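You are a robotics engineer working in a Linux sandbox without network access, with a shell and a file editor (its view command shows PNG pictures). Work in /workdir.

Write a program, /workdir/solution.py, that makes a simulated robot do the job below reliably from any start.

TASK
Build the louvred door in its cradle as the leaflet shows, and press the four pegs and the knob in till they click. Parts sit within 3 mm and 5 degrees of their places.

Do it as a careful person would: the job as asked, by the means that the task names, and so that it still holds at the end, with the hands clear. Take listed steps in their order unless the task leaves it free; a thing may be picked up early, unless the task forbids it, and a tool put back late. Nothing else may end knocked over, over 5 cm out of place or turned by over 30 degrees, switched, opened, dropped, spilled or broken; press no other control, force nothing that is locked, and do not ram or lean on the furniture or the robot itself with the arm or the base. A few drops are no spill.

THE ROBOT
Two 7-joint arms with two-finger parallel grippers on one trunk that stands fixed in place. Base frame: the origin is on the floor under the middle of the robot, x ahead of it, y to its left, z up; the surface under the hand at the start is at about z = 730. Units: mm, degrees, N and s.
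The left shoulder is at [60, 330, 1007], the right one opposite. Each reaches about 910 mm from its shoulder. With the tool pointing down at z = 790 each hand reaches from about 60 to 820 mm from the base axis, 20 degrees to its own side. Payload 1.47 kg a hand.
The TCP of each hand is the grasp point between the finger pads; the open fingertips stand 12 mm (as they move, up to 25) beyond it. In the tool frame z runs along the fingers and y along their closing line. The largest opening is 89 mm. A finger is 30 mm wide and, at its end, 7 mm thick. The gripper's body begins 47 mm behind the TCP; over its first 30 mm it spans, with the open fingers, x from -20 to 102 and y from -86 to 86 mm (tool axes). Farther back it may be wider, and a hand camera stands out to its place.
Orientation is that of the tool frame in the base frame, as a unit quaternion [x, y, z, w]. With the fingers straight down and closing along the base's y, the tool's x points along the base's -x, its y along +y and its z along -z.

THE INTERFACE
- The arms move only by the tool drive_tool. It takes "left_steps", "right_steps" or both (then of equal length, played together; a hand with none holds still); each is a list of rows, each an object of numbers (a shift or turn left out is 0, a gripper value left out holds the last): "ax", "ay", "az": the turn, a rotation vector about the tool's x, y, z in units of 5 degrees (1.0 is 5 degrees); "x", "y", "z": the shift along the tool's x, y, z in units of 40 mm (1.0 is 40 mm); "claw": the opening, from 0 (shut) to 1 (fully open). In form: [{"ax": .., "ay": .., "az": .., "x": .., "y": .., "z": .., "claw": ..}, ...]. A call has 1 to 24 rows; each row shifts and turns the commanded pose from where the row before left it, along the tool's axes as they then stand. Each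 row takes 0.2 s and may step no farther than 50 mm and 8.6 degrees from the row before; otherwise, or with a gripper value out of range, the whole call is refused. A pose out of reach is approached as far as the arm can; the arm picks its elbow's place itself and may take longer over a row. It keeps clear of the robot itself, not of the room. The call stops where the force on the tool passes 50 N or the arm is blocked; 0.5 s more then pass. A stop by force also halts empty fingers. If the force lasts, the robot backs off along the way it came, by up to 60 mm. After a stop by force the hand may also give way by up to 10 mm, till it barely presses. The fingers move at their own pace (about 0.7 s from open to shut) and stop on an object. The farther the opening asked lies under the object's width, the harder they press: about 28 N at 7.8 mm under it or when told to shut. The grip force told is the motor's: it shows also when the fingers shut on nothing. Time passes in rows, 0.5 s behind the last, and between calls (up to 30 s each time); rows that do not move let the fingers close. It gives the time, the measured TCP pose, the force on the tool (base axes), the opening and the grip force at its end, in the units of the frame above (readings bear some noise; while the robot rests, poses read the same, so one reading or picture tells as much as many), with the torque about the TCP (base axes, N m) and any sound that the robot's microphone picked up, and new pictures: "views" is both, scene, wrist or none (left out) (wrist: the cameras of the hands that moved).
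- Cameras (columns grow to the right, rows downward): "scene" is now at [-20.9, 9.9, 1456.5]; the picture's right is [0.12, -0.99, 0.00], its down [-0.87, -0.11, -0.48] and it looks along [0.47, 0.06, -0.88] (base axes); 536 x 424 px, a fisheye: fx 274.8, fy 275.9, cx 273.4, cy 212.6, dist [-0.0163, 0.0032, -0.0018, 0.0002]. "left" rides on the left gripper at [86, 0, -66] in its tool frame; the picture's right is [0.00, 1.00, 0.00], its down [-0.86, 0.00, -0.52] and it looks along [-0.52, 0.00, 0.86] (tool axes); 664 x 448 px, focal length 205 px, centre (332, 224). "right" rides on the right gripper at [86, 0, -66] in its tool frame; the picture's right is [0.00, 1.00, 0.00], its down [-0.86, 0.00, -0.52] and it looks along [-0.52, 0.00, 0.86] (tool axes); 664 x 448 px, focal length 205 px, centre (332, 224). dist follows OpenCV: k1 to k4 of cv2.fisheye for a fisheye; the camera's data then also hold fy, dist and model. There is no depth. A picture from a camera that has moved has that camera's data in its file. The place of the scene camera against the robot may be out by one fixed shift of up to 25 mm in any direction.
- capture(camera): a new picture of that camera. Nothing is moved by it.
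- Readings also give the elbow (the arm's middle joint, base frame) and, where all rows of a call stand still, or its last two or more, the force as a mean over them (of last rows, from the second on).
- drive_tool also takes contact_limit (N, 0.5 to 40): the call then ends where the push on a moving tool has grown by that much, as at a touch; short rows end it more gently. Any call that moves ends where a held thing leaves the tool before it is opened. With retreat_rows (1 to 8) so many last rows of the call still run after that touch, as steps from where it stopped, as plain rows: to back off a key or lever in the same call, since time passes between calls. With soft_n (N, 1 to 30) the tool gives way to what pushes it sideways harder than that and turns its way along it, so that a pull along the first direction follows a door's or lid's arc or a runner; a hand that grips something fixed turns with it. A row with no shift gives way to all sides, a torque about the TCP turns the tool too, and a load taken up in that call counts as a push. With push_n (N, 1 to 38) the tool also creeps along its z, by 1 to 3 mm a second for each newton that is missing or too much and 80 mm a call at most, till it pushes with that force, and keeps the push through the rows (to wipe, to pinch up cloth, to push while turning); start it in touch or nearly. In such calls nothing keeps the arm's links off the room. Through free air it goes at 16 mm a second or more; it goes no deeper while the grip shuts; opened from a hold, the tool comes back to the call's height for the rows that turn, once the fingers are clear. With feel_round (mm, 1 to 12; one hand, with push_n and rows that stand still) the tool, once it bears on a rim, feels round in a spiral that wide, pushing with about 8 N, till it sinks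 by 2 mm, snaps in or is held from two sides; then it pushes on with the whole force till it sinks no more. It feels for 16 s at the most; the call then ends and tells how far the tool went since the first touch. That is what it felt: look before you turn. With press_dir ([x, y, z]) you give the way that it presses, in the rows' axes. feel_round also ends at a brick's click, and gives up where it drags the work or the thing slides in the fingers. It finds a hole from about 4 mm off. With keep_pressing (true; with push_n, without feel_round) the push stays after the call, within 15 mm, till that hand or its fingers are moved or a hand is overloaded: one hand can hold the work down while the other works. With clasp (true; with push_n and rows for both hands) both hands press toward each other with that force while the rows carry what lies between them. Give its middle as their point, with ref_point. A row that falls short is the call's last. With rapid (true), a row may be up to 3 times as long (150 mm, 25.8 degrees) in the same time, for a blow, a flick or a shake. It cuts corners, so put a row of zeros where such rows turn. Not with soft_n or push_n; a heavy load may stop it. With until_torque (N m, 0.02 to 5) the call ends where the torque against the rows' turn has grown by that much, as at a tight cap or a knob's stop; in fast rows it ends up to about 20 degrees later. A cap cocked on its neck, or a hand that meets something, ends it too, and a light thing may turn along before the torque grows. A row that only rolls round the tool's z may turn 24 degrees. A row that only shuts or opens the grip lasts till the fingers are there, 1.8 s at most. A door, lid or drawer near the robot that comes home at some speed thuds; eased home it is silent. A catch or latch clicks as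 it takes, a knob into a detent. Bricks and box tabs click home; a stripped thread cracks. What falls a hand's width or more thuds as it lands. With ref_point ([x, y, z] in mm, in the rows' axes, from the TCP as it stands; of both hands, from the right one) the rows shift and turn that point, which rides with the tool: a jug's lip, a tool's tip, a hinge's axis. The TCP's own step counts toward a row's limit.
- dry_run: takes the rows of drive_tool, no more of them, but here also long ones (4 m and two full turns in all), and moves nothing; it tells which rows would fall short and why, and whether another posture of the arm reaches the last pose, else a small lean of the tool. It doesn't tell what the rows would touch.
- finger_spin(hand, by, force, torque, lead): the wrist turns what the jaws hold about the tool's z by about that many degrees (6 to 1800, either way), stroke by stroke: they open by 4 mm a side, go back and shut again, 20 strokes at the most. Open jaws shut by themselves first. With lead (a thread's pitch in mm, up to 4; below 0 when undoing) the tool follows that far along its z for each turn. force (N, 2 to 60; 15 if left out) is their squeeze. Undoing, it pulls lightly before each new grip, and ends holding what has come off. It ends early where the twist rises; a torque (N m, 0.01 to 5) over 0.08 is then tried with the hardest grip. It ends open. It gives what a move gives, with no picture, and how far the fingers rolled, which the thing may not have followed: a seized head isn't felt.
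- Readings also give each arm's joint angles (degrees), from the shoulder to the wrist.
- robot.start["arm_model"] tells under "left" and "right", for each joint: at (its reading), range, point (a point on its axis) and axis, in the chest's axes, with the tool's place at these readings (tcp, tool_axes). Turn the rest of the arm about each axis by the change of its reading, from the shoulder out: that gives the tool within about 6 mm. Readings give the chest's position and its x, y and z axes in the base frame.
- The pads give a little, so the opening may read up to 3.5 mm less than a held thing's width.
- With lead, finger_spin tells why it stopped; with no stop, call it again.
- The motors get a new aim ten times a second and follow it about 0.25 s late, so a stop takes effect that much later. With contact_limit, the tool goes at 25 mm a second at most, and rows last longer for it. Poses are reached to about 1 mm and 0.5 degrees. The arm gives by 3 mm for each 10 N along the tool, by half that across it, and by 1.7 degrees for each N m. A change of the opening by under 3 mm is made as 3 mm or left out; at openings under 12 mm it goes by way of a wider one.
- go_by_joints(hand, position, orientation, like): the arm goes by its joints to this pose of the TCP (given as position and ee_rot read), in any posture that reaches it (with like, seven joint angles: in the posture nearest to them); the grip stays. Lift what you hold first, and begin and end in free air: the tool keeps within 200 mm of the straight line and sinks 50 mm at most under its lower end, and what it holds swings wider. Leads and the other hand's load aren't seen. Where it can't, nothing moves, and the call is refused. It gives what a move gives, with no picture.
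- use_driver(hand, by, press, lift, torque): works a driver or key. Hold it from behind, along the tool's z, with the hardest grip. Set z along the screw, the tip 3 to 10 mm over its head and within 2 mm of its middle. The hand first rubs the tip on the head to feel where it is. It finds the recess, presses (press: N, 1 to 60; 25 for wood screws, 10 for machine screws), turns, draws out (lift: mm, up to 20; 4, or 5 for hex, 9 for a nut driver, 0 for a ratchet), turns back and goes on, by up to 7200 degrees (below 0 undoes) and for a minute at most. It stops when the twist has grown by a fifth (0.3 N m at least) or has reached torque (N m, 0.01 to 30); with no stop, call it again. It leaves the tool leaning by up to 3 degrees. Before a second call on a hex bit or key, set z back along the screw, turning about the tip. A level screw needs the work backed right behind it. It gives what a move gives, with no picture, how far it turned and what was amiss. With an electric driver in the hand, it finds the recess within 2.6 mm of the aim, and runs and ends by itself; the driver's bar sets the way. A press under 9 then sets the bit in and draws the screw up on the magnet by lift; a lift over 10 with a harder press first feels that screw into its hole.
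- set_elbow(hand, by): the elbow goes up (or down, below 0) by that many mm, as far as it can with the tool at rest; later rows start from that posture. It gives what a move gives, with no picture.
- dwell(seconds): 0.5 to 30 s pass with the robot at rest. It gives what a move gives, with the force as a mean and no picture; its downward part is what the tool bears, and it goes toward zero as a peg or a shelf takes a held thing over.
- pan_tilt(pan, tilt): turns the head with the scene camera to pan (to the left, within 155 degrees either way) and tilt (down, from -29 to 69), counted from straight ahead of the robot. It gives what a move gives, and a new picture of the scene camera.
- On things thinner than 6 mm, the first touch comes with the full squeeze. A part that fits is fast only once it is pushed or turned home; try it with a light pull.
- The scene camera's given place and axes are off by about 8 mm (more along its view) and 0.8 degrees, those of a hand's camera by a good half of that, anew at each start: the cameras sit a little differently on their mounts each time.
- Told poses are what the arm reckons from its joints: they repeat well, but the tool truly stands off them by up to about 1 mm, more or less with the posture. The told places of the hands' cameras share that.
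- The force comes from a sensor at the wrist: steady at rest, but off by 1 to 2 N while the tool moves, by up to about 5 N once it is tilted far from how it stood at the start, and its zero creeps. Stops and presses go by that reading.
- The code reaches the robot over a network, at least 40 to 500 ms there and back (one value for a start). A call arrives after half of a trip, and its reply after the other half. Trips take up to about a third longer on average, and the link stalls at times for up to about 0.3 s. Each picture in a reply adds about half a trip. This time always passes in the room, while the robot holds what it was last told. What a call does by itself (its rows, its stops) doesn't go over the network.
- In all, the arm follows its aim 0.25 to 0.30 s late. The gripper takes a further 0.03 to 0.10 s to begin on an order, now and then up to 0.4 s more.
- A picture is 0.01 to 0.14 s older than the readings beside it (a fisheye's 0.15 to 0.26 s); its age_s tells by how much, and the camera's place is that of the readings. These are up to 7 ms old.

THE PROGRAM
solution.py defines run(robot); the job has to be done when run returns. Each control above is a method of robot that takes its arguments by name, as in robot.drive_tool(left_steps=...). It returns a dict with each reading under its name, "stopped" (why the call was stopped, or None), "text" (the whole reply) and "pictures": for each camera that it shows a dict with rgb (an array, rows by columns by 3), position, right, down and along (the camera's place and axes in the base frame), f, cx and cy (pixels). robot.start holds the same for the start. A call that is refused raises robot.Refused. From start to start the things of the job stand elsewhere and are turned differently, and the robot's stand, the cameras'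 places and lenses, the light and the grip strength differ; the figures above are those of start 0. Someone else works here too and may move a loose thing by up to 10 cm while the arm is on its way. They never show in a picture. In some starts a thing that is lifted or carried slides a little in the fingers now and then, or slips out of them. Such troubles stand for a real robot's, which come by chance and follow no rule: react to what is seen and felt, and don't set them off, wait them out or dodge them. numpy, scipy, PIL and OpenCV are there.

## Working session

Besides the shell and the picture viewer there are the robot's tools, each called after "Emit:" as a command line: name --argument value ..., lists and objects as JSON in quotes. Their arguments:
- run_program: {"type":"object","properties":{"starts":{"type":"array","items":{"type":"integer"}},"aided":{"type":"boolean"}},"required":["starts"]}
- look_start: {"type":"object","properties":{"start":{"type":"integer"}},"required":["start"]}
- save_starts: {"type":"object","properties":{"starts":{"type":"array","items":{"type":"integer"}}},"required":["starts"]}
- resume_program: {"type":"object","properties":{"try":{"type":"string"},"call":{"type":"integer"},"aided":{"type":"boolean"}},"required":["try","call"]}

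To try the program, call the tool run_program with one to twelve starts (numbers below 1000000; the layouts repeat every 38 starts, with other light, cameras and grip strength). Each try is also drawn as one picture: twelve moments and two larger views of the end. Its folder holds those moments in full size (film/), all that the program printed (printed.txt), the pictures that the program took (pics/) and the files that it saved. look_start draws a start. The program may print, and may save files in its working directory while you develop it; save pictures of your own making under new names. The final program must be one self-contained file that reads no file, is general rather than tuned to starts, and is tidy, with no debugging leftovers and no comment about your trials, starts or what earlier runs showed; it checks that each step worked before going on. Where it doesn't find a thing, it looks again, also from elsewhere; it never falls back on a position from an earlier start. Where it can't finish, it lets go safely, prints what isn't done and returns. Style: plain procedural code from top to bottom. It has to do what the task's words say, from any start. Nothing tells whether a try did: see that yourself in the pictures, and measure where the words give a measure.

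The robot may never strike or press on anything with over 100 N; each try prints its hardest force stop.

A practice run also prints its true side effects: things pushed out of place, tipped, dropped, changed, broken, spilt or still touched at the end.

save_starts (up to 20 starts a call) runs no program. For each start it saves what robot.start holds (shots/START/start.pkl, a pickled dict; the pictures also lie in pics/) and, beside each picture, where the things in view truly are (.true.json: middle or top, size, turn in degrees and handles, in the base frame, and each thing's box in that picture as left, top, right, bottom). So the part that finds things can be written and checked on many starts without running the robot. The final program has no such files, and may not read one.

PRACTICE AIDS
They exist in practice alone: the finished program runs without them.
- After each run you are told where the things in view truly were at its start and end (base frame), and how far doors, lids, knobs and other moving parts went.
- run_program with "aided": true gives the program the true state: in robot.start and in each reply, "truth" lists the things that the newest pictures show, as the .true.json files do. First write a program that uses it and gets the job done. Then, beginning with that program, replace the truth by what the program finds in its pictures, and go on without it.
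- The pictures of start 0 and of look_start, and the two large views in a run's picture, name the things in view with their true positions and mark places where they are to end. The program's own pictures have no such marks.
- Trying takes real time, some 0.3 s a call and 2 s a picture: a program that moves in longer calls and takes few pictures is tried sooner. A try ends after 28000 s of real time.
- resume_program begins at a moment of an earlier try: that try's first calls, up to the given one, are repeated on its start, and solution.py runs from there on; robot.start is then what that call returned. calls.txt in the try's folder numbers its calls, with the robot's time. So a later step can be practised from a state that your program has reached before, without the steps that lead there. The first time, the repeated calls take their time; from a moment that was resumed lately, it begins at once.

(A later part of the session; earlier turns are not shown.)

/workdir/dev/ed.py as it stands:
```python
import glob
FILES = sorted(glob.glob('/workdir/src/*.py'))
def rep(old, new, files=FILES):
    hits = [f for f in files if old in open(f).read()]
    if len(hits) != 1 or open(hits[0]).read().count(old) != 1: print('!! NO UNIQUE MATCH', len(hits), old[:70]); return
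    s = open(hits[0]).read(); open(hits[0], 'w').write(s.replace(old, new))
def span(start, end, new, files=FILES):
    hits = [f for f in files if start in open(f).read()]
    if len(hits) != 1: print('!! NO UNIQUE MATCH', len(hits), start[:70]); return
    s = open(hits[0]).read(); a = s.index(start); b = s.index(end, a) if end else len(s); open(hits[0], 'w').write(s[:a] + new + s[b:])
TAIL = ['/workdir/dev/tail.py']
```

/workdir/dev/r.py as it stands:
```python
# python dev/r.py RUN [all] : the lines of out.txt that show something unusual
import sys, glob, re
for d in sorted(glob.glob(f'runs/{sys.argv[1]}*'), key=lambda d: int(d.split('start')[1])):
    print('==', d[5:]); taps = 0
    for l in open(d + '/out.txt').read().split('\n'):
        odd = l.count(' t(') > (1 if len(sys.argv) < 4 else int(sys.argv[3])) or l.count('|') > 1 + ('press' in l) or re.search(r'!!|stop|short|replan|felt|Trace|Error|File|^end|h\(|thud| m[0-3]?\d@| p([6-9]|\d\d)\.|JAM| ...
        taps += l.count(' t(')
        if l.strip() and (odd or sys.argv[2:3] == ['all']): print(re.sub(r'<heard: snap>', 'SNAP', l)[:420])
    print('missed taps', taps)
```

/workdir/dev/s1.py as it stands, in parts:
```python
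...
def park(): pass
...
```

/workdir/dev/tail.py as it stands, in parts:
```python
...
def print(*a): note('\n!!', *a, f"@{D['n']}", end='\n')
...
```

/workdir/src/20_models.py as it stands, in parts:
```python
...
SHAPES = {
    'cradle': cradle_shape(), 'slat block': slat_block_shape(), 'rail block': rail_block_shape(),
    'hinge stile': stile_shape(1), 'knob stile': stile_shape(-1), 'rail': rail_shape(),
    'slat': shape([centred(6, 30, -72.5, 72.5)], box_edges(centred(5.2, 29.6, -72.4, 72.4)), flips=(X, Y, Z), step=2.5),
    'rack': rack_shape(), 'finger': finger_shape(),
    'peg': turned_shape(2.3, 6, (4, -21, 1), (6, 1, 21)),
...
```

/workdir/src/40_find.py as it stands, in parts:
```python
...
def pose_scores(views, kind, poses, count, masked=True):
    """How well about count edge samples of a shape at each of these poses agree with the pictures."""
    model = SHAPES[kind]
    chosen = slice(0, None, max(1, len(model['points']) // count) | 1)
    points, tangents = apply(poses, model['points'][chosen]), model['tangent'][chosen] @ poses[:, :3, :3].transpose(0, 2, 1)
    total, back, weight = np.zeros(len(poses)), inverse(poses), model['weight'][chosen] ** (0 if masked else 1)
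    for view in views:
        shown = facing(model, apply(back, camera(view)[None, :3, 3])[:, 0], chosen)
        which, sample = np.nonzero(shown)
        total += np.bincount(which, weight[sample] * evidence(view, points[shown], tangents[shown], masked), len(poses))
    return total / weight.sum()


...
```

Emit:
run_program --starts '[17,23,27,33,7,12,15,22,26,30,31,35]' --aided true

```text
start 17: the program ran to its end; ended at 2195 s after 928 calls; force stops 0; side effects: none; picture: runs/039_start17/film.png
truly, at the start (base frame, mm): hinge stile middle [476.0, 335.0, 763.0], turned -100.0 degrees; knob stile middle [409.0, 348.0, 763.0], turned -100.0 degrees; tenoned rail middle [490.0, -20.0, 820.0], turned -90.0 degrees; tenoned rail middle [535.0, -256.0, 744.0], turned 179.0 degrees; louvre slat middle [581.0, -31.0, 808.0], turned -86.0 degrees; louvre slat middle [585.0, -91.0, 808.0], turned -86.0 degrees; louvre slat middle [589.0, -151.0, 808.0], turned -86.0 degrees; louvre slat middle [651.0, -27.0, 808.0], turned -86.0 degrees; louvre slat middle [655.0, -86.0, 808.0], turned -86.0 degrees; louvre slat middle [659.0, -146.0, 808.0], turned -86.0 degrees; louvre slat middle [720.0, -22.0, 808.0], turned -86.0 degrees; louvre slat middle [725.0, -82.0, 808.0], turned -86.0 degrees; louvre slat middle [729.0, -142.0, 808.0], turned -86.0 degrees; walnut peg middle [521.0, 32.0, 736.0], turned -171.0 degrees; walnut peg middle [382.0, 23.0, 736.0], turned -93.0 degrees; walnut peg middle [420.0, -60.0, 759.0], turned 90.0 degrees
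truly, at the end (base frame, mm): hinge stile middle [595.0, 261.0, 797.0], turned -90.0 degrees; knob stile middle [595.0, 260.0, 951.0], turned -90.0 degrees; tenoned rail middle [595.0, 411.0, 874.0], turned -90.0 degrees; tenoned rail middle [595.0, 110.0, 874.0], turned 90.0 degrees; louvre slat middle [595.0, 372.0, 868.0], turned -55.0 degrees; louvre slat middle [595.0, 288.0, 868.0], turned -55.0 degrees; louvre slat middle [595.0, 204.0, 868.0], turned -55.0 degrees; louvre slat middle [595.0, 344.0, 868.0], turned -55.0 degrees; louvre slat middle [595.0, 260.0, 868.0], turned -55.0 degrees; louvre slat middle [595.0, 176.0, 868.0], turned -55.0 degrees; louvre slat middle [595.0, 317.0, 868.0], turned 125.0 degrees; louvre slat middle [595.0, 232.0, 868.0], turned -55.0 degrees; louvre slat middle [595.0, 148.0, 868.0], turned -55.0 degrees; walnut peg middle [582.0, 410.0, 802.0], turned 90.0 degrees; walnut peg middle [582.0, 111.0, 802.0], turned -90.0 degrees; walnut peg middle [582.0, 410.0, 946.0], turned 90.0 degrees

start 23: the program ran to its end; ended at 1321 s after 585 calls; force stops 0; side effects: none; picture: runs/039_start23/film.png
truly, at the start (base frame, mm): hinge stile middle [374.0, 175.0, 763.0], turned -100.0 degrees; knob stile middle [307.0, 187.0, 763.0], turned -100.0 degrees; tenoned rail middle [390.0, -120.0, 820.0], turned -90.0 degrees; tenoned rail middle [404.0, -290.0, 744.0], turned -79.0 degrees; louvre slat middle [480.0, -105.0, 808.0], turned -90.0 degrees; louvre slat middle [480.0, -165.0, 808.0], turned -90.0 degrees; louvre slat middle [480.0, -225.0, 808.0], turned -90.0 degrees; louvre slat middle [550.0, -105.0, 808.0], turned -90.0 degrees; louvre slat middle [550.0, -165.0, 808.0], turned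 -90.0 degrees; louvre slat middle [550.0, -225.0, 808.0], turned -90.0 degrees; louvre slat middle [620.0, -105.0, 808.0], turned -90.0 degrees; louvre slat middle [620.0, -165.0, 808.0], turned -90.0 degrees; louvre slat middle [620.0, -225.0, 808.0], turned -90.0 degrees; walnut peg middle [426.0, -77.0, 736.0], turned 77.0 degrees; walnut peg middle [273.0, -83.0, 736.0], turned -126.0 degrees; walnut peg middle [320.0, -160.0, 759.0], turned 90.0 degrees
truly, at the end (base frame, mm): hinge stile middle [495.0, 160.0, 797.0], turned -90.0 degrees; knob stile middle [307.0, 187.0, 763.0], turned -100.0 degrees; tenoned rail middle [495.0, 310.0, 874.0], turned -90.0 degrees; tenoned rail middle [495.0, 10.0, 874.0], turned 90.0 degrees; louvre slat middle [495.0, 272.0, 868.0], turned -55.0 degrees; louvre slat middle [495.0, 188.0, 868.0], turned -55.0 degrees; louvre slat middle [495.0, 132.0, 868.0], turned -55.0 degrees; louvre slat middle [495.0, 244.0, 868.0], turned -55.0 degrees; louvre slat middle [495.0, 160.0, 868.0], turned -55.0 degrees; louvre slat middle [495.0, 104.0, 868.0], turned -55.0 degrees; louvre slat middle [495.0, 216.0, 868.0], turned -55.0 degrees; louvre slat middle [421.0, 186.0, 733.0], turned -10.0 degrees; louvre slat middle [494.0, 76.0, 868.0], turned -55.0 degrees; walnut peg middle [273.0, -83.0, 736.0], turned -126.0 degrees; walnut peg middle [320.0, -160.0, 759.0], turned 90.0 degrees; walnut peg middle [337.0, -266.0, 736.0], turned 114.0 degrees

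start 27: the program ran to its end; ended at 1402 s after 883 calls; force stops 0; side effects: none; picture: runs/039_start27/film.png
truly, at the start (base frame, mm): hinge stile middle [472.0, 224.0, 763.0], turned -88.0 degrees; knob stile middle [404.0, 222.0, 763.0], turned -88.0 degrees; tenoned rail middle [490.0, -70.0, 820.0], turned -90.0 degrees; tenoned rail middle [490.0, -150.0, 820.0], turned -90.0 degrees; louvre slat middle [587.0, -69.0, 808.0], turned -97.0 degrees; louvre slat middle [580.0, -128.0, 808.0], turned -97.0 degrees; louvre slat middle [573.0, -188.0, 808.0], turned -97.0 degrees; louvre slat middle [657.0, -77.0, 808.0], turned -97.0 degrees; louvre slat middle [650.0, -136.0, 808.0], turned -97.0 degrees; louvre slat middle [642.0, -196.0, 808.0], turned -97.0 degrees; louvre slat middle [726.0, -85.0, 808.0], turned -97.0 degrees; louvre slat middle [719.0, -145.0, 808.0], turned -97.0 degrees; louvre slat middle [712.0, -204.0, 808.0], turned -97.0 degrees; walnut peg middle [379.0, -22.0, 736.0], turned 90.0 degrees; walnut peg middle [371.0, -192.0, 736.0], turned 149.0 degrees; walnut peg middle [488.0, -231.0, 736.0], turned 163.0 degrees
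truly, at the end (base frame, mm): hinge stile middle [596.0, 210.0, 797.0], turned -90.0 degrees; knob stile middle [596.0, 210.0, 951.0], turned -90.0 degrees; tenoned rail middle [596.0, 360.0, 874.0], turned -90.0 degrees; tenoned rail middle [596.0, 60.0, 874.0], turned -90.0 degrees; louvre slat middle [596.0, 322.0, 868.0], turned -55.0 degrees; louvre slat middle [596.0, 266.0, 868.0], turned -55.0 degrees; louvre slat middle [596.0, 210.0, 868.0], turned -55.0 degrees; louvre slat middle [596.0, 294.0, 868.0], turned -55.0 degrees; louvre slat middle [596.0, 238.0, 868.0], turned -55.0 degrees; louvre slat middle [596.0, 182.0, 868.0], turned -55.0 degrees; louvre slat middle [596.0, 126.0, 868.0], turned -55.0 degrees; louvre slat middle [596.0, 154.0, 868.0], turned -55.0 degrees; louvre slat middle [596.0, 98.0, 868.0], turned -55.0 degrees; walnut peg middle [583.0, 360.0, 946.0], turned 90.0 degrees; walnut peg middle [583.0, 60.0, 802.0], turned -90.0 degrees; walnut peg middle [583.0, 360.0, 802.0], turned 90.0 degrees

start 33: the program did not end by itself; ended at 50 s after 35 calls; force stops 0; side effects: none; picture: runs/039_start33/film.png
truly, at the start (base frame, mm): hinge stile middle [372.0, 273.0, 763.0], turned -95.0 degrees; knob stile middle [304.0, 280.0, 763.0], turned -95.0 degrees; tenoned rail middle [390.0, -20.0, 820.0], turned -90.0 degrees; tenoned rail middle [390.0, -100.0, 820.0], turned -90.0 degrees; louvre slat middle [492.0, -10.0, 808.0], turned -91.0 degrees; louvre slat middle [491.0, -70.0, 808.0], turned -91.0 degrees; louvre slat middle [491.0, -130.0, 808.0], turned -91.0 degrees; louvre slat middle [562.0, -10.0, 808.0], turned -91.0 degrees; louvre slat middle [561.0, -70.0, 808.0], turned -91.0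 degrees; louvre slat middle [561.0, -130.0, 808.0], turned -91.0 degrees; louvre slat middle [632.0, -11.0, 808.0], turned -91.0 degrees; louvre slat middle [631.0, -71.0, 808.0], turned -91.0 degrees; louvre slat middle [631.0, -131.0, 808.0], turned -91.0 degrees; walnut peg middle [320.0, 16.0, 759.0], turned 90.0 degrees; walnut peg middle [426.0, -34.0, 736.0], turned -94.0 degrees; walnut peg middle [405.0, -172.0, 736.0], turned -25.0 degrees
truly, at the end (base frame, mm): hinge stile middle [372.0, 273.0, 763.0], turned -95.0 degrees; knob stile middle [304.0, 280.0, 763.0], turned -95.0 degrees; tenoned rail middle [390.0, -20.0, 820.0], turned -90.0 degrees; tenoned rail middle [390.0, -100.0, 820.0], turned -90.0 degrees; louvre slat middle [492.0, -10.0, 808.0], turned -91.0 degrees; louvre slat middle [491.0, -70.0, 808.0], turned -91.0 degrees; louvre slat middle [491.0, -130.0, 808.0], turned -91.0 degrees; louvre slat middle [562.0, -10.0, 808.0], turned -91.0 degrees; louvre slat middle [561.0, -70.0, 808.0], turned -91.0 degrees; louvre slat middle [561.0, -130.0, 808.0], turned -91.0 degrees; louvre slat middle [632.0, -11.0, 808.0], turned -91.0 degrees; louvre slat middle [631.0, -71.0, 808.0], turned -91.0 degrees; louvre slat middle [631.0, -131.0, 808.0], turned -91.0 degrees; walnut peg middle [320.0, 16.0, 759.0], turned 90.0 degrees; walnut peg middle [426.0, -34.0, 736.0], turned -94.0 degrees; walnut peg middle [405.0, -172.0, 736.0], turned -25.0 degrees

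start 7: the program ran to its end; ended at 1909 s after 901 calls; force stops 0; side effects: none; picture: runs/039_start7/film.png
truly, at the start (base frame, mm): hinge stile middle [475.0, 148.0, 763.0], turned -81.0 degrees; knob stile middle [408.0, 137.0, 763.0], turned -81.0 degrees; tenoned rail middle [415.0, -124.0, 820.0], turned 0.0 degrees; tenoned rail middle [469.0, -267.0, 744.0], turned 81.0 degrees; louvre slat middle [580.0, -105.0, 808.0], turned -90.0 degrees; louvre slat middle [580.0, -165.0, 808.0], turned -90.0 degrees; louvre slat middle [580.0, -225.0, 808.0], turned -90.0 degrees; louvre slat middle [650.0, -105.0, 808.0], turned -90.0 degrees; louvre slat middle [650.0, -165.0, 808.0], turned -90.0 degrees; louvre slat middle [650.0, -225.0, 808.0], turned -90.0 degrees; louvre slat middle [720.0, -105.0, 808.0], turned -90.0 degrees; louvre slat middle [720.0, -165.0, 808.0], turned -90.0 degrees; louvre slat middle [720.0, -225.0, 808.0], turned -90.0 degrees; walnut peg middle [388.0, -79.0, 736.0], turned 153.0 degrees; walnut peg middle [381.0, -244.0, 736.0], turned -106.0 degrees; walnut peg middle [490.0, -125.0, 759.0], turned 86.0 degrees
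truly, at the end (base frame, mm): hinge stile middle [595.0, 161.0, 797.0], turned -90.0 degrees; knob stile middle [596.0, 161.0, 951.0], turned -90.0 degrees; tenoned rail middle [595.0, 311.0, 874.0], turned 90.0 degrees; tenoned rail middle [595.0, 11.0, 874.0], turned -90.0 degrees; louvre slat middle [595.0, 273.0, 868.0], turned 125.0 degrees; louvre slat middle [595.0, 217.0, 868.0], turned -55.0 degrees; louvre slat middle [595.0, 161.0, 868.0], turned -55.0 degrees; louvre slat middle [595.0, 245.0, 868.0], turned 125.0 degrees; louvre slat middle [595.0, 188.0, 868.0], turned -55.0 degrees; louvre slat middle [595.0, 77.0, 868.0], turned -55.0 degrees; louvre slat middle [595.0, 133.0, 868.0], turned -55.0 degrees; louvre slat middle [595.0, 105.0, 868.0], turned -55.0 degrees; louvre slat middle [595.0, 49.0, 868.0], turned -55.0 degrees; walnut peg middle [582.0, 311.0, 802.0], turned 90.0 degrees; walnut peg middle [582.0, 11.0, 802.0], turned -90.0 degrees; walnut peg middle [583.0, 311.0, 946.0], turned -90.0 degrees

start 12: the program ran to its end; ended at 2459 s after 1073 calls; force stops 0; side effects: none; picture: runs/039_start12/film.png
truly, at the start (base frame, mm): hinge stile middle [373.0, 247.0, 763.0], turned -96.0 degrees; knob stile middle [305.0, 255.0, 763.0], turned -96.0 degrees; tenoned rail middle [390.0, -20.0, 820.0], turned -90.0 degrees; tenoned rail middle [390.0, -100.0, 820.0], turned -90.0 degrees; louvre slat middle [475.0, 5.0, 808.0], turned -90.0 degrees; louvre slat middle [475.0, -55.0, 808.0], turned -90.0 degrees; louvre slat middle [475.0, -115.0, 808.0], turned -90.0 degrees; louvre slat middle [545.0, 5.0, 808.0], turned -90.0 degrees; louvre slat middle [545.0, -55.0, 808.0], turned -90.0 degrees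; louvre slat middle [545.0, -115.0, 808.0], turned -90.0 degrees; louvre slat middle [615.0, 5.0, 808.0], turned -90.0 degrees; louvre slat middle [615.0, -55.0, 808.0], turned -90.0 degrees; louvre slat middle [615.0, -115.0, 808.0], turned -90.0 degrees; walnut peg middle [320.0, 16.0, 759.0], turned 90.0 degrees; walnut peg middle [274.0, -30.0, 736.0], turned -136.0 degrees; walnut peg middle [337.0, -180.0, 736.0], turned 3.0 degrees
truly, at the end (base frame, mm): hinge stile middle [493.0, 259.0, 797.0], turned -91.0 degrees; knob stile middle [493.0, 259.0, 951.0], turned -91.0 degrees; tenoned rail middle [495.0, 409.0, 874.0], turned -91.0 degrees; tenoned rail middle [492.0, 109.0, 874.0], turned -91.0 degrees; louvre slat middle [494.0, 371.0, 868.0], turned -56.0 degrees; louvre slat middle [493.0, 287.0, 868.0], turned -56.0 degrees; louvre slat middle [493.0, 203.0, 868.0], turned -56.0 degrees; louvre slat middle [494.0, 343.0, 868.0], turned -56.0 degrees; louvre slat middle [493.0, 259.0, 868.0], turned -56.0 degrees; louvre slat middle [492.0, 175.0, 868.0], turned -56.0 degrees; louvre slat middle [494.0, 315.0, 868.0], turned -56.0 degrees; louvre slat middle [493.0, 231.0, 868.0], turned -56.0 degrees; louvre slat middle [492.0, 147.0, 868.0], turned -56.0 degrees; walnut peg middle [482.0, 409.0, 802.0], turned 90.0 degrees; walnut peg middle [482.0, 409.0, 946.0], turned -91.0 degrees; walnut peg middle [408.0, 118.0, 751.0], turned 103.0 degrees

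start 15: the program ran to its end; ended at 1606 s after 970 calls; force stops 0; side effects: none; picture: runs/039_start15/film.png
truly, at the start (base frame, mm): hinge stile middle [419.0, 193.0, 763.0], turned -90.0 degrees; knob stile middle [351.0, 192.0, 763.0], turned -90.0 degrees; tenoned rail middle [444.0, -115.0, 820.0], turned -91.0 degrees; tenoned rail middle [478.0, -224.0, 769.0], turned 180.0 degrees; louvre slat middle [522.0, -100.0, 808.0], turned -90.0 degrees; louvre slat middle [522.0, -160.0, 808.0], turned -90.0 degrees; louvre slat middle [522.0, -220.0, 808.0], turned -90.0 degrees; louvre slat middle [592.0, -100.0, 808.0], turned -90.0 degrees; louvre slat middle [592.0, -160.0, 808.0], turned -90.0 degrees; louvre slat middle [592.0, -220.0, 808.0], turned -90.0 degrees; louvre slat middle [662.0, -101.0, 808.0], turned -90.0 degrees; louvre slat middle [662.0, -161.0, 808.0], turned -90.0 degrees; louvre slat middle [662.0, -221.0, 808.0], turned -90.0 degrees; walnut peg middle [332.0, -116.0, 736.0], turned 137.0 degrees; walnut peg middle [374.0, -116.0, 759.0], turned 89.0 degrees; walnut peg middle [373.0, -154.0, 759.0], turned 89.0 degrees
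truly, at the end (base frame, mm): hinge stile middle [546.0, 161.0, 797.0], turned -90.0 degrees; knob stile middle [546.0, 161.0, 951.0], turned -90.0 degrees; tenoned rail middle [546.0, 311.0, 874.0], turned -90.0 degrees; tenoned rail middle [546.0, 11.0, 874.0], turned 90.0 degrees; louvre slat middle [546.0, 272.0, 868.0], turned -55.0 degrees; louvre slat middle [546.0, 189.0, 868.0], turned -55.0 degrees; louvre slat middle [546.0, 105.0, 868.0], turned -55.0 degrees; louvre slat middle [546.0, 245.0, 868.0], turned -55.0 degrees; louvre slat middle [546.0, 161.0, 868.0], turned -55.0 degrees; louvre slat middle [546.0, 77.0, 868.0], turned -55.0 degrees; louvre slat middle [546.0, 216.0, 868.0], turned -55.0 degrees; louvre slat middle [546.0, 133.0, 868.0], turned -55.0 degrees; louvre slat middle [546.0, 49.0, 868.0], turned -55.0 degrees; walnut peg middle [533.0, 311.0, 802.0], turned 90.0 degrees; walnut peg middle [533.0, 311.0, 946.0], turned 90.0 degrees; walnut peg middle [533.0, 11.0, 802.0], turned -90.0 degrees

start 22: the program ran to its end; ended at 1733 s after 822 calls; force stops 0; side effects: none; picture: runs/039_start22/film.png
truly, at the start (base frame, mm): hinge stile middle [431.0, 274.0, 763.0], turned -86.0 degrees; knob stile middle [363.0, 269.0, 763.0], turned -86.0 degrees; tenoned rail middle [440.0, -20.0, 820.0], turned -90.0 degrees; tenoned rail middle [381.0, -185.0, 744.0], turned -81.0 degrees; louvre slat middle [530.0, -5.0, 808.0], turned -90.0 degrees; louvre slat middle [530.0, -65.0, 808.0], turned -90.0 degrees; louvre slat middle [530.0, -125.0, 808.0], turned -90.0 degrees; louvre slat middle [600.0, -5.0, 808.0], turned -90.0 degrees; louvre slat middle [600.0, -65.0, 808.0], turned -90.0 degrees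; louvre slat middle [600.0, -125.0, 808.0], turned -90.0 degrees; louvre slat middle [670.0, -5.0, 808.0], turned -90.0 degrees; louvre slat middle [670.0, -65.0, 808.0], turned -90.0 degrees; louvre slat middle [670.0, -125.0, 808.0], turned -90.0 degrees; walnut peg middle [478.0, -12.0, 736.0], turned -103.0 degrees; walnut peg middle [370.0, -22.0, 759.0], turned 90.0 degrees; walnut peg middle [370.0, -60.0, 759.0], turned 90.0 degrees
truly, at the end (base frame, mm): hinge stile middle [546.0, 260.0, 797.0], turned -90.0 degrees; knob stile middle [546.0, 260.0, 951.0], turned -90.0 degrees; tenoned rail middle [546.0, 410.0, 874.0], turned -90.0 degrees; tenoned rail middle [546.0, 110.0, 874.0], turned 90.0 degrees; louvre slat middle [546.0, 372.0, 868.0], turned -55.0 degrees; louvre slat middle [546.0, 288.0, 868.0], turned -55.0 degrees; louvre slat middle [546.0, 204.0, 868.0], turned -55.0 degrees; louvre slat middle [546.0, 344.0, 868.0], turned -55.0 degrees; louvre slat middle [546.0, 260.0, 868.0], turned -55.0 degrees; louvre slat middle [546.0, 176.0, 868.0], turned -55.0 degrees; louvre slat middle [546.0, 316.0, 868.0], turned -55.0 degrees; louvre slat middle [546.0, 232.0, 868.0], turned -55.0 degrees; louvre slat middle [546.0, 148.0, 868.0], turned -55.0 degrees; walnut peg middle [533.0, 410.0, 802.0], turned 90.0 degrees; walnut peg middle [533.0, 410.0, 946.0], turned 90.0 degrees; walnut peg middle [533.0, 110.0, 802.0], turned -90.0 degrees

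start 26: the program ran to its end; ended at 974 s after 560 calls; force stops 0; side effects: none; picture: runs/039_start26/film.png
truly, at the start (base frame, mm): hinge stile middle [326.0, 337.0, 763.0], turned -90.0 degrees; knob stile middle [258.0, 338.0, 763.0], turned -90.0 degrees; tenoned rail middle [340.0, 30.0, 820.0], turned -90.0 degrees; tenoned rail middle [360.0, -139.0, 814.0], turned -152.0 degrees; louvre slat middle [430.0, 45.0, 808.0], turned -90.0 degrees; louvre slat middle [430.0, -15.0, 808.0], turned -90.0 degrees; louvre slat middle [430.0, -75.0, 808.0], turned -90.0 degrees; louvre slat middle [500.0, 45.0, 808.0], turned -90.0 degrees; louvre slat middle [500.0, -15.0, 808.0], turned -90.0 degrees; louvre slat middle [500.0, -75.0, 808.0], turned -90.0 degrees; louvre slat middle [570.0, 45.0, 808.0], turned -90.0 degrees; louvre slat middle [570.0, -15.0, 808.0], turned -90.0 degrees; louvre slat middle [570.0, -75.0, 808.0], turned -90.0 degrees; walnut peg middle [228.0, 67.0, 736.0], turned -93.0 degrees; walnut peg middle [381.0, 64.0, 736.0], turned -88.0 degrees; walnut peg middle [270.0, -10.0, 759.0], turned 90.0 degrees
truly, at the end (base frame, mm): hinge stile middle [445.0, 310.0, 797.0], turned -90.0 degrees; knob stile middle [445.0, 310.0, 951.0], turned -90.0 degrees; tenoned rail middle [445.0, 460.0, 874.0], turned 90.0 degrees; tenoned rail middle [445.0, 160.0, 874.0], turned -89.0 degrees; louvre slat middle [445.0, 422.0, 868.0], turned -55.0 degrees; louvre slat middle [445.0, 338.0, 868.0], turned -55.0 degrees; louvre slat middle [445.0, 254.0, 868.0], turned -55.0 degrees; louvre slat middle [445.0, 394.0, 868.0], turned -55.0 degrees; louvre slat middle [445.0, 310.0, 868.0], turned -55.0 degrees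; louvre slat middle [445.0, 226.0, 868.0], turned -55.0 degrees; louvre slat middle [445.0, 366.0, 868.0], turned -55.0 degrees; louvre slat middle [445.0, 282.0, 868.0], turned -55.0 degrees; louvre slat middle [445.0, 198.0, 868.0], turned 125.0 degrees; walnut peg middle [228.0, 67.0, 736.0], turned -93.0 degrees; walnut peg middle [381.0, 64.0, 736.0], turned -88.0 degrees; walnut peg middle [270.0, -10.0, 759.0], turned 90.0 degrees

start 30: the program did not end by itself; ended at 50 s after 35 calls; force stops 0; side effects: none; picture: runs/039_start30/film.png
truly, at the start (base frame, mm): hinge stile middle [434.0, 331.0, 763.0], turned -101.0 degrees; knob stile middle [367.0, 344.0, 763.0], turned -101.0 degrees; tenoned rail middle [440.0, -20.0, 820.0], turned -90.0 degrees; tenoned rail middle [435.0, -263.0, 750.0], turned 146.0 degrees; louvre slat middle [538.0, -30.0, 808.0], turned -90.0 degrees; louvre slat middle [538.0, -90.0, 808.0], turned -90.0 degrees; louvre slat middle [538.0, -150.0, 808.0], turned -90.0 degrees; louvre slat middle [608.0, -30.0, 808.0], turned -90.0 degrees; louvre slat middle [608.0, -90.0, 808.0], turned -90.0 degrees; louvre slat middle [608.0, -150.0, 808.0], turned -90.0 degrees; louvre slat middle [678.0, -31.0, 808.0], turned -90.0 degrees; louvre slat middle [678.0, -91.0, 808.0], turned -90.0 degrees; louvre slat middle [678.0, -151.0, 808.0], turned -90.0 degrees; walnut peg middle [370.0, 16.0, 759.0], turned 90.0 degrees; walnut peg middle [480.0, -66.0, 736.0], turned -84.0 degrees; walnut peg middle [370.0, -60.0, 759.0], turned 90.0 degrees
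truly, at the end (base frame, mm): hinge stile middle [434.0, 331.0, 763.0], turned -101.0 degrees; knob stile middle [367.0, 344.0, 763.0], turned -101.0 degrees; tenoned rail middle [440.0, -20.0, 820.0], turned -90.0 degrees; tenoned rail middle [435.0, -263.0, 750.0], turned 146.0 degrees; louvre slat middle [538.0, -30.0, 808.0], turned -90.0 degrees; louvre slat middle [538.0, -90.0, 808.0], turned -90.0 degrees; louvre slat middle [538.0, -150.0, 808.0], turned -90.0 degrees; louvre slat middle [608.0, -30.0, 808.0], turned -90.0 degrees; louvre slat middle [608.0, -90.0, 808.0], turned -90.0 degrees; louvre slat middle [608.0, -150.0, 808.0], turned -90.0 degrees; louvre slat middle [678.0, -31.0, 808.0], turned -90.0 degrees; louvre slat middle [678.0, -91.0, 808.0], turned -90.0 degrees; louvre slat middle [678.0, -151.0, 808.0], turned -90.0 degrees; walnut peg middle [370.0, 16.0, 759.0], turned 90.0 degrees; walnut peg middle [480.0, -66.0, 736.0], turned -84.0 degrees; walnut peg middle [370.0, -60.0, 759.0], turned 90.0 degrees

start 31: the program ran to its end; ended at 1642 s after 886 calls; force stops 0; side effects: none; picture: runs/039_start31/film.png
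truly, at the start (base frame, mm): hinge stile middle [467.0, 200.0, 763.0], turned -85.0 degrees; knob stile middle [399.0, 194.0, 763.0], turned -85.0 degrees; tenoned rail middle [490.0, -70.0, 820.0], turned -90.0 degrees; tenoned rail middle [451.0, -238.0, 744.0], turned 97.0 degrees; louvre slat middle [580.0, -55.0, 808.0], turned -90.0 degrees; louvre slat middle [580.0, -115.0, 808.0], turned -90.0 degrees; louvre slat middle [580.0, -175.0, 808.0], turned -90.0 degrees; louvre slat middle [650.0, -55.0, 808.0], turned -90.0 degrees; louvre slat middle [650.0, -115.0, 808.0], turned -90.0 degrees; louvre slat middle [650.0, -175.0, 808.0], turned -90.0 degrees; louvre slat middle [720.0, -55.0, 808.0], turned -90.0 degrees; louvre slat middle [720.0, -115.0, 808.0], turned -90.0 degrees; louvre slat middle [720.0, -175.0, 808.0], turned -90.0 degrees; walnut peg middle [376.0, -105.0, 736.0], turned -108.0 degrees; walnut peg middle [380.0, -58.0, 736.0], turned -86.0 degrees; walnut peg middle [420.0, -110.0, 759.0], turned 90.0 degrees
truly, at the end (base frame, mm): hinge stile middle [596.0, 210.0, 797.0], turned -90.0 degrees; knob stile middle [595.0, 211.0, 951.0], turned -90.0 degrees; tenoned rail middle [596.0, 360.0, 874.0], turned -90.0 degrees; tenoned rail middle [595.0, 60.0, 874.0], turned -90.0 degrees; louvre slat middle [596.0, 322.0, 868.0], turned -55.0 degrees; louvre slat middle [596.0, 238.0, 868.0], turned -55.0 degrees; louvre slat middle [596.0, 182.0, 868.0], turned -55.0 degrees; louvre slat middle [596.0, 294.0, 868.0], turned -55.0 degrees; louvre slat middle [596.0, 210.0, 868.0], turned -55.0 degrees; louvre slat middle [595.0, 154.0, 868.0], turned -55.0 degrees; louvre slat middle [596.0, 266.0, 868.0], turned -55.0 degrees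; louvre slat middle [595.0, 126.0, 868.0], turned -55.0 degrees; louvre slat middle [596.0, 98.0, 868.0], turned -55.0 degrees; walnut peg middle [583.0, 360.0, 802.0], turned 90.0 degrees; walnut peg middle [582.0, 60.0, 802.0], turned -90.0 degrees; walnut peg middle [583.0, 361.0, 946.0], turned 91.0 degrees

start 35: the program ran to its end; ended at 1496 s after 681 calls; force stops 0; side effects: none; picture: runs/039_start35/film.png
truly, at the start (base frame, mm): hinge stile middle [406.0, 228.0, 763.0], turned -91.0 degrees; knob stile middle [338.0, 229.0, 763.0], turned -91.0 degrees; tenoned rail middle [440.0, -120.0, 820.0], turned -90.0 degrees; tenoned rail middle [440.0, -200.0, 820.0], turned -90.0 degrees; louvre slat middle [530.0, -105.0, 808.0], turned -90.0 degrees; louvre slat middle [530.0, -165.0, 808.0], turned -90.0 degrees; louvre slat middle [530.0, -225.0, 808.0], turned -90.0 degrees; louvre slat middle [600.0, -105.0, 808.0], turned -90.0 degrees; louvre slat middle [600.0, -165.0, 808.0], turned -90.0 degrees; louvre slat middle [600.0, -225.0, 808.0], turned -90.0 degrees; louvre slat middle [670.0, -105.0, 808.0], turned -90.0 degrees; louvre slat middle [670.0, -165.0, 808.0], turned -90.0 degrees; louvre slat middle [670.0, -225.0, 808.0], turned -90.0 degrees; walnut peg middle [480.0, -82.0, 736.0], turned 78.0 degrees; walnut peg middle [332.0, -79.0, 736.0], turned -89.0 degrees; walnut peg middle [408.0, -286.0, 736.0], turned -63.0 degrees
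truly, at the end (base frame, mm): hinge stile middle [546.0, 160.0, 797.0], turned -90.0 degrees; knob stile middle [545.0, 160.0, 951.0], turned -90.0 degrees; tenoned rail middle [546.0, 310.0, 874.0], turned -90.0 degrees; tenoned rail middle [546.0, 10.0, 874.0], turned -90.0 degrees; louvre slat middle [546.0, 272.0, 868.0], turned -55.0 degrees; louvre slat middle [546.0, 216.0, 868.0], turned -55.0 degrees; louvre slat middle [546.0, 104.0, 868.0], turned -55.0 degrees; louvre slat middle [546.0, 244.0, 868.0], turned -55.0 degrees; louvre slat middle [546.0, 188.0, 868.0], turned -55.0 degrees; louvre slat middle [546.0, 76.0, 868.0], turned -55.0 degrees; louvre slat middle [546.0, 160.0, 868.0], turned -55.0 degrees; louvre slat middle [546.0, 132.0, 868.0], turned -55.0 degrees; louvre slat middle [546.0, 48.0, 868.0], turned -55.0 degrees; walnut peg middle [533.0, 10.0, 802.0], turned -90.0 degrees; walnut peg middle [533.0, 310.0, 946.0], turned -90.0 degrees; walnut peg middle [533.0, 310.0, 802.0], turned 90.0 degrees
```

```bash
cd /workdir; tail -n 5 runs/039_start33/printed.txt runs/039_start30/printed.txt runs/039_start33/out.txt | cut -c1-300; ls runs/039_start33; grep -H -E '^!!|^end|Error' runs/039*/out.txt | cut -c10-200
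```

```text
==> runs/039_start33/printed.txt <==

==> runs/039_start30/printed.txt <==

==> runs/039_start33/out.txt <==
calls.txt
cmd.txt
ctl.txt
film
film.png
log.pkl
out.txt
pics
printed.txt
solution.py
start12/out.txt:!! peg: the hand was held up @463
start12/out.txt:!! peg: the hand was held up @511
start12/out.txt:!! peg: the hand was held up @560
start12/out.txt:!! peg: the peg did not click @607
start12/out.txt:!! peg: the peg was missed @789
start12/out.txt:end t=2459 real=4993 cpu=422 looks=245
start15/out.txt:!! rail: the rail would not go in @214
start15/out.txt:!! knob: the hand was held up @817
start15/out.txt:end t=1606 real=3865 cpu=241 looks=183
start17/out.txt:end t=2194 real=4476 cpu=271 looks=172
start22/out.txt:!! peg: the arm found no way @585
start22/out.txt:end t=1733 real=3887 cpu=258 looks=169
start23/out.txt:!! slat: the slat slipped out @274
start23/out.txt:!! slat: no way to grip a slat @431
start23/out.txt:!! slat: no way to grip a slat @470
start23/out.txt:!! slat: no way to grip a slat @508
start23/out.txt:!! slat: no way to grip a slat @546
start23/out.txt:!! slat: no way to grip a slat @584
start23/out.txt:!! Not done: slat, knob stile, peg, peg, peg, peg, knob @584
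start23/out.txt:end t=1320 real=3018 cpu=282 looks=148
start26/out.txt:!! knob stile: the hand was held up @369
start26/out.txt:!! knob stile: no knob stile was found @408
start26/out.txt:!! knob stile: no knob stile was found @445
start26/out.txt:!! knob stile: no knob stile was found @483
start26/out.txt:!! knob stile: no knob stile was found @521
start26/out.txt:!! knob stile: no knob stile was found @559
start26/out.txt:!! Not done: knob stile, peg, peg, peg, peg, knob @559
start26/out.txt:end t=974 real=2520 cpu=228 looks=140
start27/out.txt:!! knob: the hand was held up @789
start27/out.txt:end t=1402 real=3353 cpu=239 looks=176
start31/out.txt:!! rail: the fingers were held up @97
start31/out.txt:!! peg: no way to grip a peg @644
start31/out.txt:!! knob: the hand was held up @805
start31/out.txt:end t=1642 real=3761 cpu=303 looks=192
start35/out.txt:end t=1496 real=3353 cpu=220 looks=145
start7/out.txt:!! slat: the slat slipped out @488
start7/out.txt:end t=1909 real=3968 cpu=252 looks=180
```

```bash
cd /workdir; free -m; cat /sys/fs/cgroup/memory.max /sys/fs/cgroup/memory.peak /sys/fs/cgroup/memory.events 2>/dev/null; tail -n 3 runs/039_start33/calls.txt; cat dev/s1.py; sed -n '/^def search(/,$p' src/40_find.py
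```

```text
               total        used        free      shared  buff/cache   available
Mem:            3984         344        3577          13         297        3639
Swap:              0           0           0
33 47.7 s go_by_joints
34 48.9 s go_by_joints
35 49.7 s drive_tool
# offline survey on logged views: python dev/s1.py RUN:tag ...
exec(open('dev/lib.py').read())
_ts=take_stock
def take_stock(views,kinds):
    g=_ts(views,kinds); out={}
    for t in g: out.setdefault(t['kind'],[]).append(int(100*t['merit']))
    if len(kinds)>1: print('  stock',{k:sorted(v) if k!='slat' else (min(v),max(v)) for k,v in out.items()},end='')
def park(): pass
class R: pass
for a in sys.argv[1:]:
    THINGS.clear(); GREY.clear(); t0=time.time()
    if '_' in a:
        L=[e for e in load_log(a) if e['tag']=='survey'][:12]; s=int(a.split('start')[1]); views=[restore(e) for e in L]; truth=L[-1]['truth']; THINGS.clear(); GREY.clear()
        R.start=pickle.load(open(f'shots/{s}/start.pkl','rb'))
    else:
        s=int(a); views,op,L=survey_views(s); R.start=pickle.load(open(f'shots/{s}/start.pkl','rb')); truth=L[-1][1].get('truth') or []
    MOUNT.update({h:CAMERA for h in HANDS}); STATE['robot']=R
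    look_over_bench=lambda sc: views
    print(a,end=' ')
    try: survey()
    except Trouble as e: print(e)
    print('\n    ',{k:[int(100*merit(views,t)) for t in all_of(k)] for k in ('cradle','hinge stile','knob stile','rail','peg','knob')}, str(compare(truth)[0])[:150], f'{time.time()-t0:.0f}s')
def search(views, kind, count, least=0.5):
    """Adds up to count things of this kind, as far as the pictures show them."""
    if count < 1:
        return
    model, tried = SHAPES[kind], []
    for view in views:
        mask_known(view)
    poses = poses_on_colour(views, kind) if model['round'] else poses_on_lines(kind, space_lines(views, 12)[0])
    if kind in FIXTURES:
        poses = upright(poses[(poses[:, 2, 2] > 0.985) & (abs(poses[:, 2, 3] - TABLE) < 12)], TABLE)
    else:
        poses = poses[poses[:, 0, 3] < max(t['pose'][0, 3] for t in THINGS if t['kind'] in FIXTURES) + 125]
    poses = poses[lowest(kind, poses) > TABLE - 10]
    for pose in best_poses(views, kind, poses, 20 if model['round'] else 3 + 3 * count):
        thing = dict(kind=kind, pose=pose)
        loose = freedom([thing], (5, 5, 0.1), (0.02, 0.02, 3)) if kind in FIXTURES else freedom([thing], 4, 8)
        fit(views, [loose], (2, 2, 1.5) if model['round'] else (4, 3, 2, 1.5))
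        if kind == 'peg':
            turn_right_way(views, thing)
        toppled = 'stile' in kind and thing['pose'][2, 2] < 0.9
        tried.append((merit(views, thing) * (1 if rests(thing) and not toppled else 0.85), thing))
        if kind == 'peg':
            settle(thing)
    for value, thing in sorted(tried, key=lambda pair: -pair[0]):
        if count and value > least and overlap(kind, thing['pose']) < (2 if value < 0.6 else 5):
            thing['merit'] = value
            THINGS.append(thing)
            count -= 1


def take_stock(views, kinds):
    """Adds the parts of these kinds that stand in their places in the blocks."""
    guesses = [dict(kind=kind, pose=the(STORES[kind][0])['pose'] @ pose) for kind in kinds for pose in STORES[kind][1]]
    guesses = [t for t in guesses if all(apart(t['kind'], t['pose'], o['pose']) > 15 for o in all_of(t['kind']))]
    THINGS.extend(guesses)
    fit(views, [freedom([t], (2, 2, 0.5), 2) for t in guesses])
    for t in guesses: t['merit'] = merit(views, t)
    THINGS[:] = without(*[t for t in guesses if merit(views, t) < 0.42])
    return guesses


def bare_bench(view):
    """Marks the pixels that show nothing but the bench, lit or in shadow."""
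    redness, warmth, brightness = np.moveaxis(tints(cv2.blur(view['image'], (3, 3))) - GREY[view['hand']], -1, 0)
    grey = (abs(redness) < 0.1) & (abs(warmth) < 0.17) & (brightness > -0.9) & (brightness < 0.3) & view['free']
    return cv2.erode(grey.astype(np.uint8), np.ones((5, 5))) > 0


def map_clutter(views):
    """Notes as columns what stands on the bench and is no part of the job."""
    for view in views:
        mask_known(view)
    lines, scores = space_lines(views, 6)
    points = along_lines(lines[scores > 1.5], 12).reshape(-1, 3)
    columns = along_lines(np.stack([points, points * (1, 1, 0) + TABLE * Z], 1), 8)
    seen_through = sum(bare_bench(view)[pixel_index(view, project(view, columns))] for view in views).sum(1)
    to_known = clearance(solids(shift(columns), np.zeros((1, 2, 3))), solids_of(THINGS))[..., 0]
    on_bench = (points[:, 0] > the('rail block')['pose'][0, 3] - 80) & (points[:, 2] > TABLE + 14)
    kept = np.flatnonzero(on_bench & (seen_through < len(views) / 6) & (to_known[:, 0] > 9) & (to_known.min(1) > 4))
    company = [len(set(kept[near] // 12)) for near in cKDTree(points[kept]).query_ball_point(points[kept], 15)]
    points = points[kept[(np.array(company) > 2) | (points[kept, 2] < TABLE + 100) & (to_known[kept].min(1) > 19)]]
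    tops = {}
    for cell, height in zip(map(tuple, np.round(points[:, :2] / 10) * 10), points[:, 2]):
        tops[cell] = max(tops.get(cell, 0), height)
    CLUTTER[:] = [((x - 4, y - 4, TABLE), (x + 4, y + 4, z)) for (x, y), z in tops.items()]


def clear_clutter(parts):
    """Drops the low columns of clutter that have turned out to be these parts."""
    near = clearance(clutter_solids(), solids_of(parts))
    CLUTTER[:] = [box for box, gap in zip(CLUTTER, near) if gap > 8 or box[1][2] > TABLE + 35]
```

```bash
cd /workdir; cat > /tmp/mem.py <<'E'
import tracemalloc, resource, sys
src = open('dev/s1.py').read()
head, body = src.split("def park(): pass")
exec(head)
import functools
def watch(name):
    f = globals()[name]
    def g(*a, **k):
        r0 = resource.getrusage(0).ru_maxrss; r = f(*a, **k); r1 = resource.getrusage(0).ru_maxrss
        if r1 - r0 > 15000: print(f'[{name} {a[1] if len(a)>1 and isinstance(a[1],str) else ""} {r0//1000}->{r1//1000}]', end=' ')
        return r
    globals()[name] = g
for n in ('calibrate_on_fingers','space_lines','pose_scores','colour_sum','poses_on_lines','poses_on_colour','overlap','lowest','map_clutter','fit','clearance','edge_map'): watch(n)
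exec("def park(): pass" + body)
print(resource.getrusage(0).ru_maxrss // 1000)
E
python /tmp/mem.py 035_start33; python /tmp/mem.py 035_start30
```

```text
035_start33 [edge_map  194->221] [pose_scores finger 175->221] [calibrate_on_fingers  175->242] [edge_map  243->258] [space_lines  242->292] [poses_on_lines  292->328]   stock {'slat': (74, 86), 'rail': [70, 77], 'peg': [0, 0, 1, 80], 'knob': [62]}[colour_sum hinge stile 328->350] [pose_scores hinge stile 350->392] [pose_scores peg 409->612] 
     {'cradle': [82], 'hinge stile': [79], 'knob stile': [81], 'rail': [77, 71], 'peg': [80, 66, 60, 53], 'knob': [68]} [] 38s
612
035_start30 [edge_map  195->221] [pose_scores finger 176->221] [calibrate_on_fingers  176->243] [space_lines  243->291] [poses_on_lines  291->325]   stock {'slat': (74, 90), 'rail': [11, 76], 'peg': [1, 1, 78, 82], 'knob': [60]}[colour_sum hinge stile 325->349] [pose_scores hinge stile 349->394] [pose_scores peg 406->629] 
     {'cradle': [85], 'hinge stile': [80], 'knob stile': [90], 'rail': [75, 77], 'peg': [78, 82, 65], 'knob': [66]} [] 42s
629
```

```bash
cd /workdir; python - <<'E'
exec(open('dev/ed.py').read())
rep("""    model = SHAPES[kind]
    chosen = slice(0, None, max(1, len(model['points']) // count) | 1)
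""","""    if len(poses) > 2000:
        return np.concatenate([pose_scores(views, kind, some, count, masked) for some in np.array_split(poses, len(poses) // 1000)])
    model = SHAPES[kind]
    chosen = slice(0, None, max(1, len(model['points']) // count) | 1)
""")
E
python /tmp/mem.py 035_start33 | tail -n 1; for s in 12 26 23; do python dev/r.py 039_start$s | grep -v "^survey" | cut -c1-520; done
```

```text
403
== 039_start12
0 hinge s@35 | L c6 w28 t0>0 d0.8 m65@39 g28.0 ~(0.3 0.5 6.0)(0.5 -0.1 -0.1) <feel it sank and bears again, or is> T(0.1 -2.5 12.4)(-1.1 -0.1 -0.1) p-0.5 m67@65 t=134
close  [57, 60, 79, 67] | R c9 w12 t29>60 d0.5 m53@418 g12.4 h(-1.3 0.1 4.7)@432 ~(-0.1 0.1 3.3) t(0.0 0.2 3.4) ~(-0.3 -0.1 3.2) t(-0.2 -0.2 3.2) ~(-2.9 0.3 10.3) t(-2.6 0.7 10.1) ~(1.8 0.3 10.9) ~(1.4 0.4 11.6) T(2.9 0.8 16.3) <heard: thud> short3@452 | press R t10 w46.0/28 short8@463 
!! peg: the hand was held up @463
13 peg@501 | press R t11 w46.0/28 short8@511 
!! peg: the hand was held up @511
13 peg@550 | press R t10 w46.0/28 short7@560 
!! peg: the hand was held up @560
13 peg@597 | press R t10 w46.0/28 short7@607 
!! peg: the peg did not click @607
close  [61, 77, 70, 69] | R c10 w12 t45>45 d2.0 m76@696 g12.4 h(-1.0 -0.7 -12.0)@710 ~(0.4 -0.1 2.7) t(0.9 -0.1 2.9) ~(-0.2 -0.0 2.9) t(0.2 0.1 3.0) ~(-1.8 0.3 2.9) t(-1.6 0.5 2.9) ~(1.6 -0.0 3.0) t(1.8 0.1 3.0) h(1.1 0.4 12.1)@733 ~(1.2 0.0 8.0) ~(1.2 -0.1 10.4) T(1.0 0.2 14.4) | press SNAP R t11 w65.2/28 t=1704
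14 peg@753 | R c9 w8 t0>0 d1.0 m72@757 g8.0 T(-0.0 0.1 0.1) | L c9 w12 t0>15 d1.4 m67@785 
!! peg: the peg was missed @789
15 peg@881 | shove rail(0.0 26.0)l t18@881 (-0.3 26.1) close  [80, 79] | L c25 w12 t0>0 d1.4 m77@910 g12.4 T(0.3 0.1 0.1) | L c11 w12 t0>45 d3.6 m66@934 g12.4 h(-1.7 3.3 -6.4)@947 ~(-0.5 0.6 9.4) t(-0.8 0.8 9.7) ~(-0.6 0.4 10.3) t(-0.7 0.5 10.6) ~(-0.9 0.8 10.9) t(-1.1 0.8 11.4) ~(1.1 -1.0 2.6) t(1.2 -1.1 2.6) h(1.5 -3.7 7.0)@974 s39@974 h(-1.1 1.7 -7.9)@978 ~(0.8 -0.4 9.1) t(0.7 -0.3 9.3) ~(0.4 -0.1 7.7) ~(-0.0 0.3 
end t=2459 real=4993 cpu=422 looks=245
missed taps 13
== 039_start26
12 knob st@344 | R c7 w28 t30>30 d0.6 m78@349 g28.1 ~(0.2 1.2 11.7)(-0.1 -0.2 -0.1) <feel > T(-0.9 1.5 25.4)(0.6 -0.5 1.5) short8@369 
!! knob stile: the hand was held up @369
!! knob stile: no knob stile was found @408
!! knob stile: no knob stile was found @445
!! knob stile: no knob stile was found @483
!! knob stile: no knob stile was found @521
!! knob stile: no knob stile was found @559
!! Not done: knob stile, peg, peg, peg, peg, knob @559
end t=974 real=2520 cpu=228 looks=140
missed taps 1
== 039_start23
2 rail@93 | L c28 w28 t1>0 d1.1 m83@98 g28.1 T(1.5 0.0 0.1) | L c8 w40 t45>45 d2.0 m80@122 g40.0 s35@137 T(0.4 -0.6 14.6) p-1.6 m78@142 t=298
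8 slat@262 | R c6 w6 t0>0 d1.3 m86@266 g6.0 <heard: thud, thud> [stop@274 stopped (right hand): the held thing left the tool; the comm] 
!! slat: the slat slipped out @274
!! slat: no way to grip a slat @431
!! slat: no way to grip a slat @470
!! slat: no way to grip a slat @508
!! slat: no way to grip a slat @546
!! slat: no way to grip a slat @584
!! Not done: slat, knob stile, peg, peg, peg, peg, knob @584
end t=1320 real=3018 cpu=282 looks=148
missed taps 0
```

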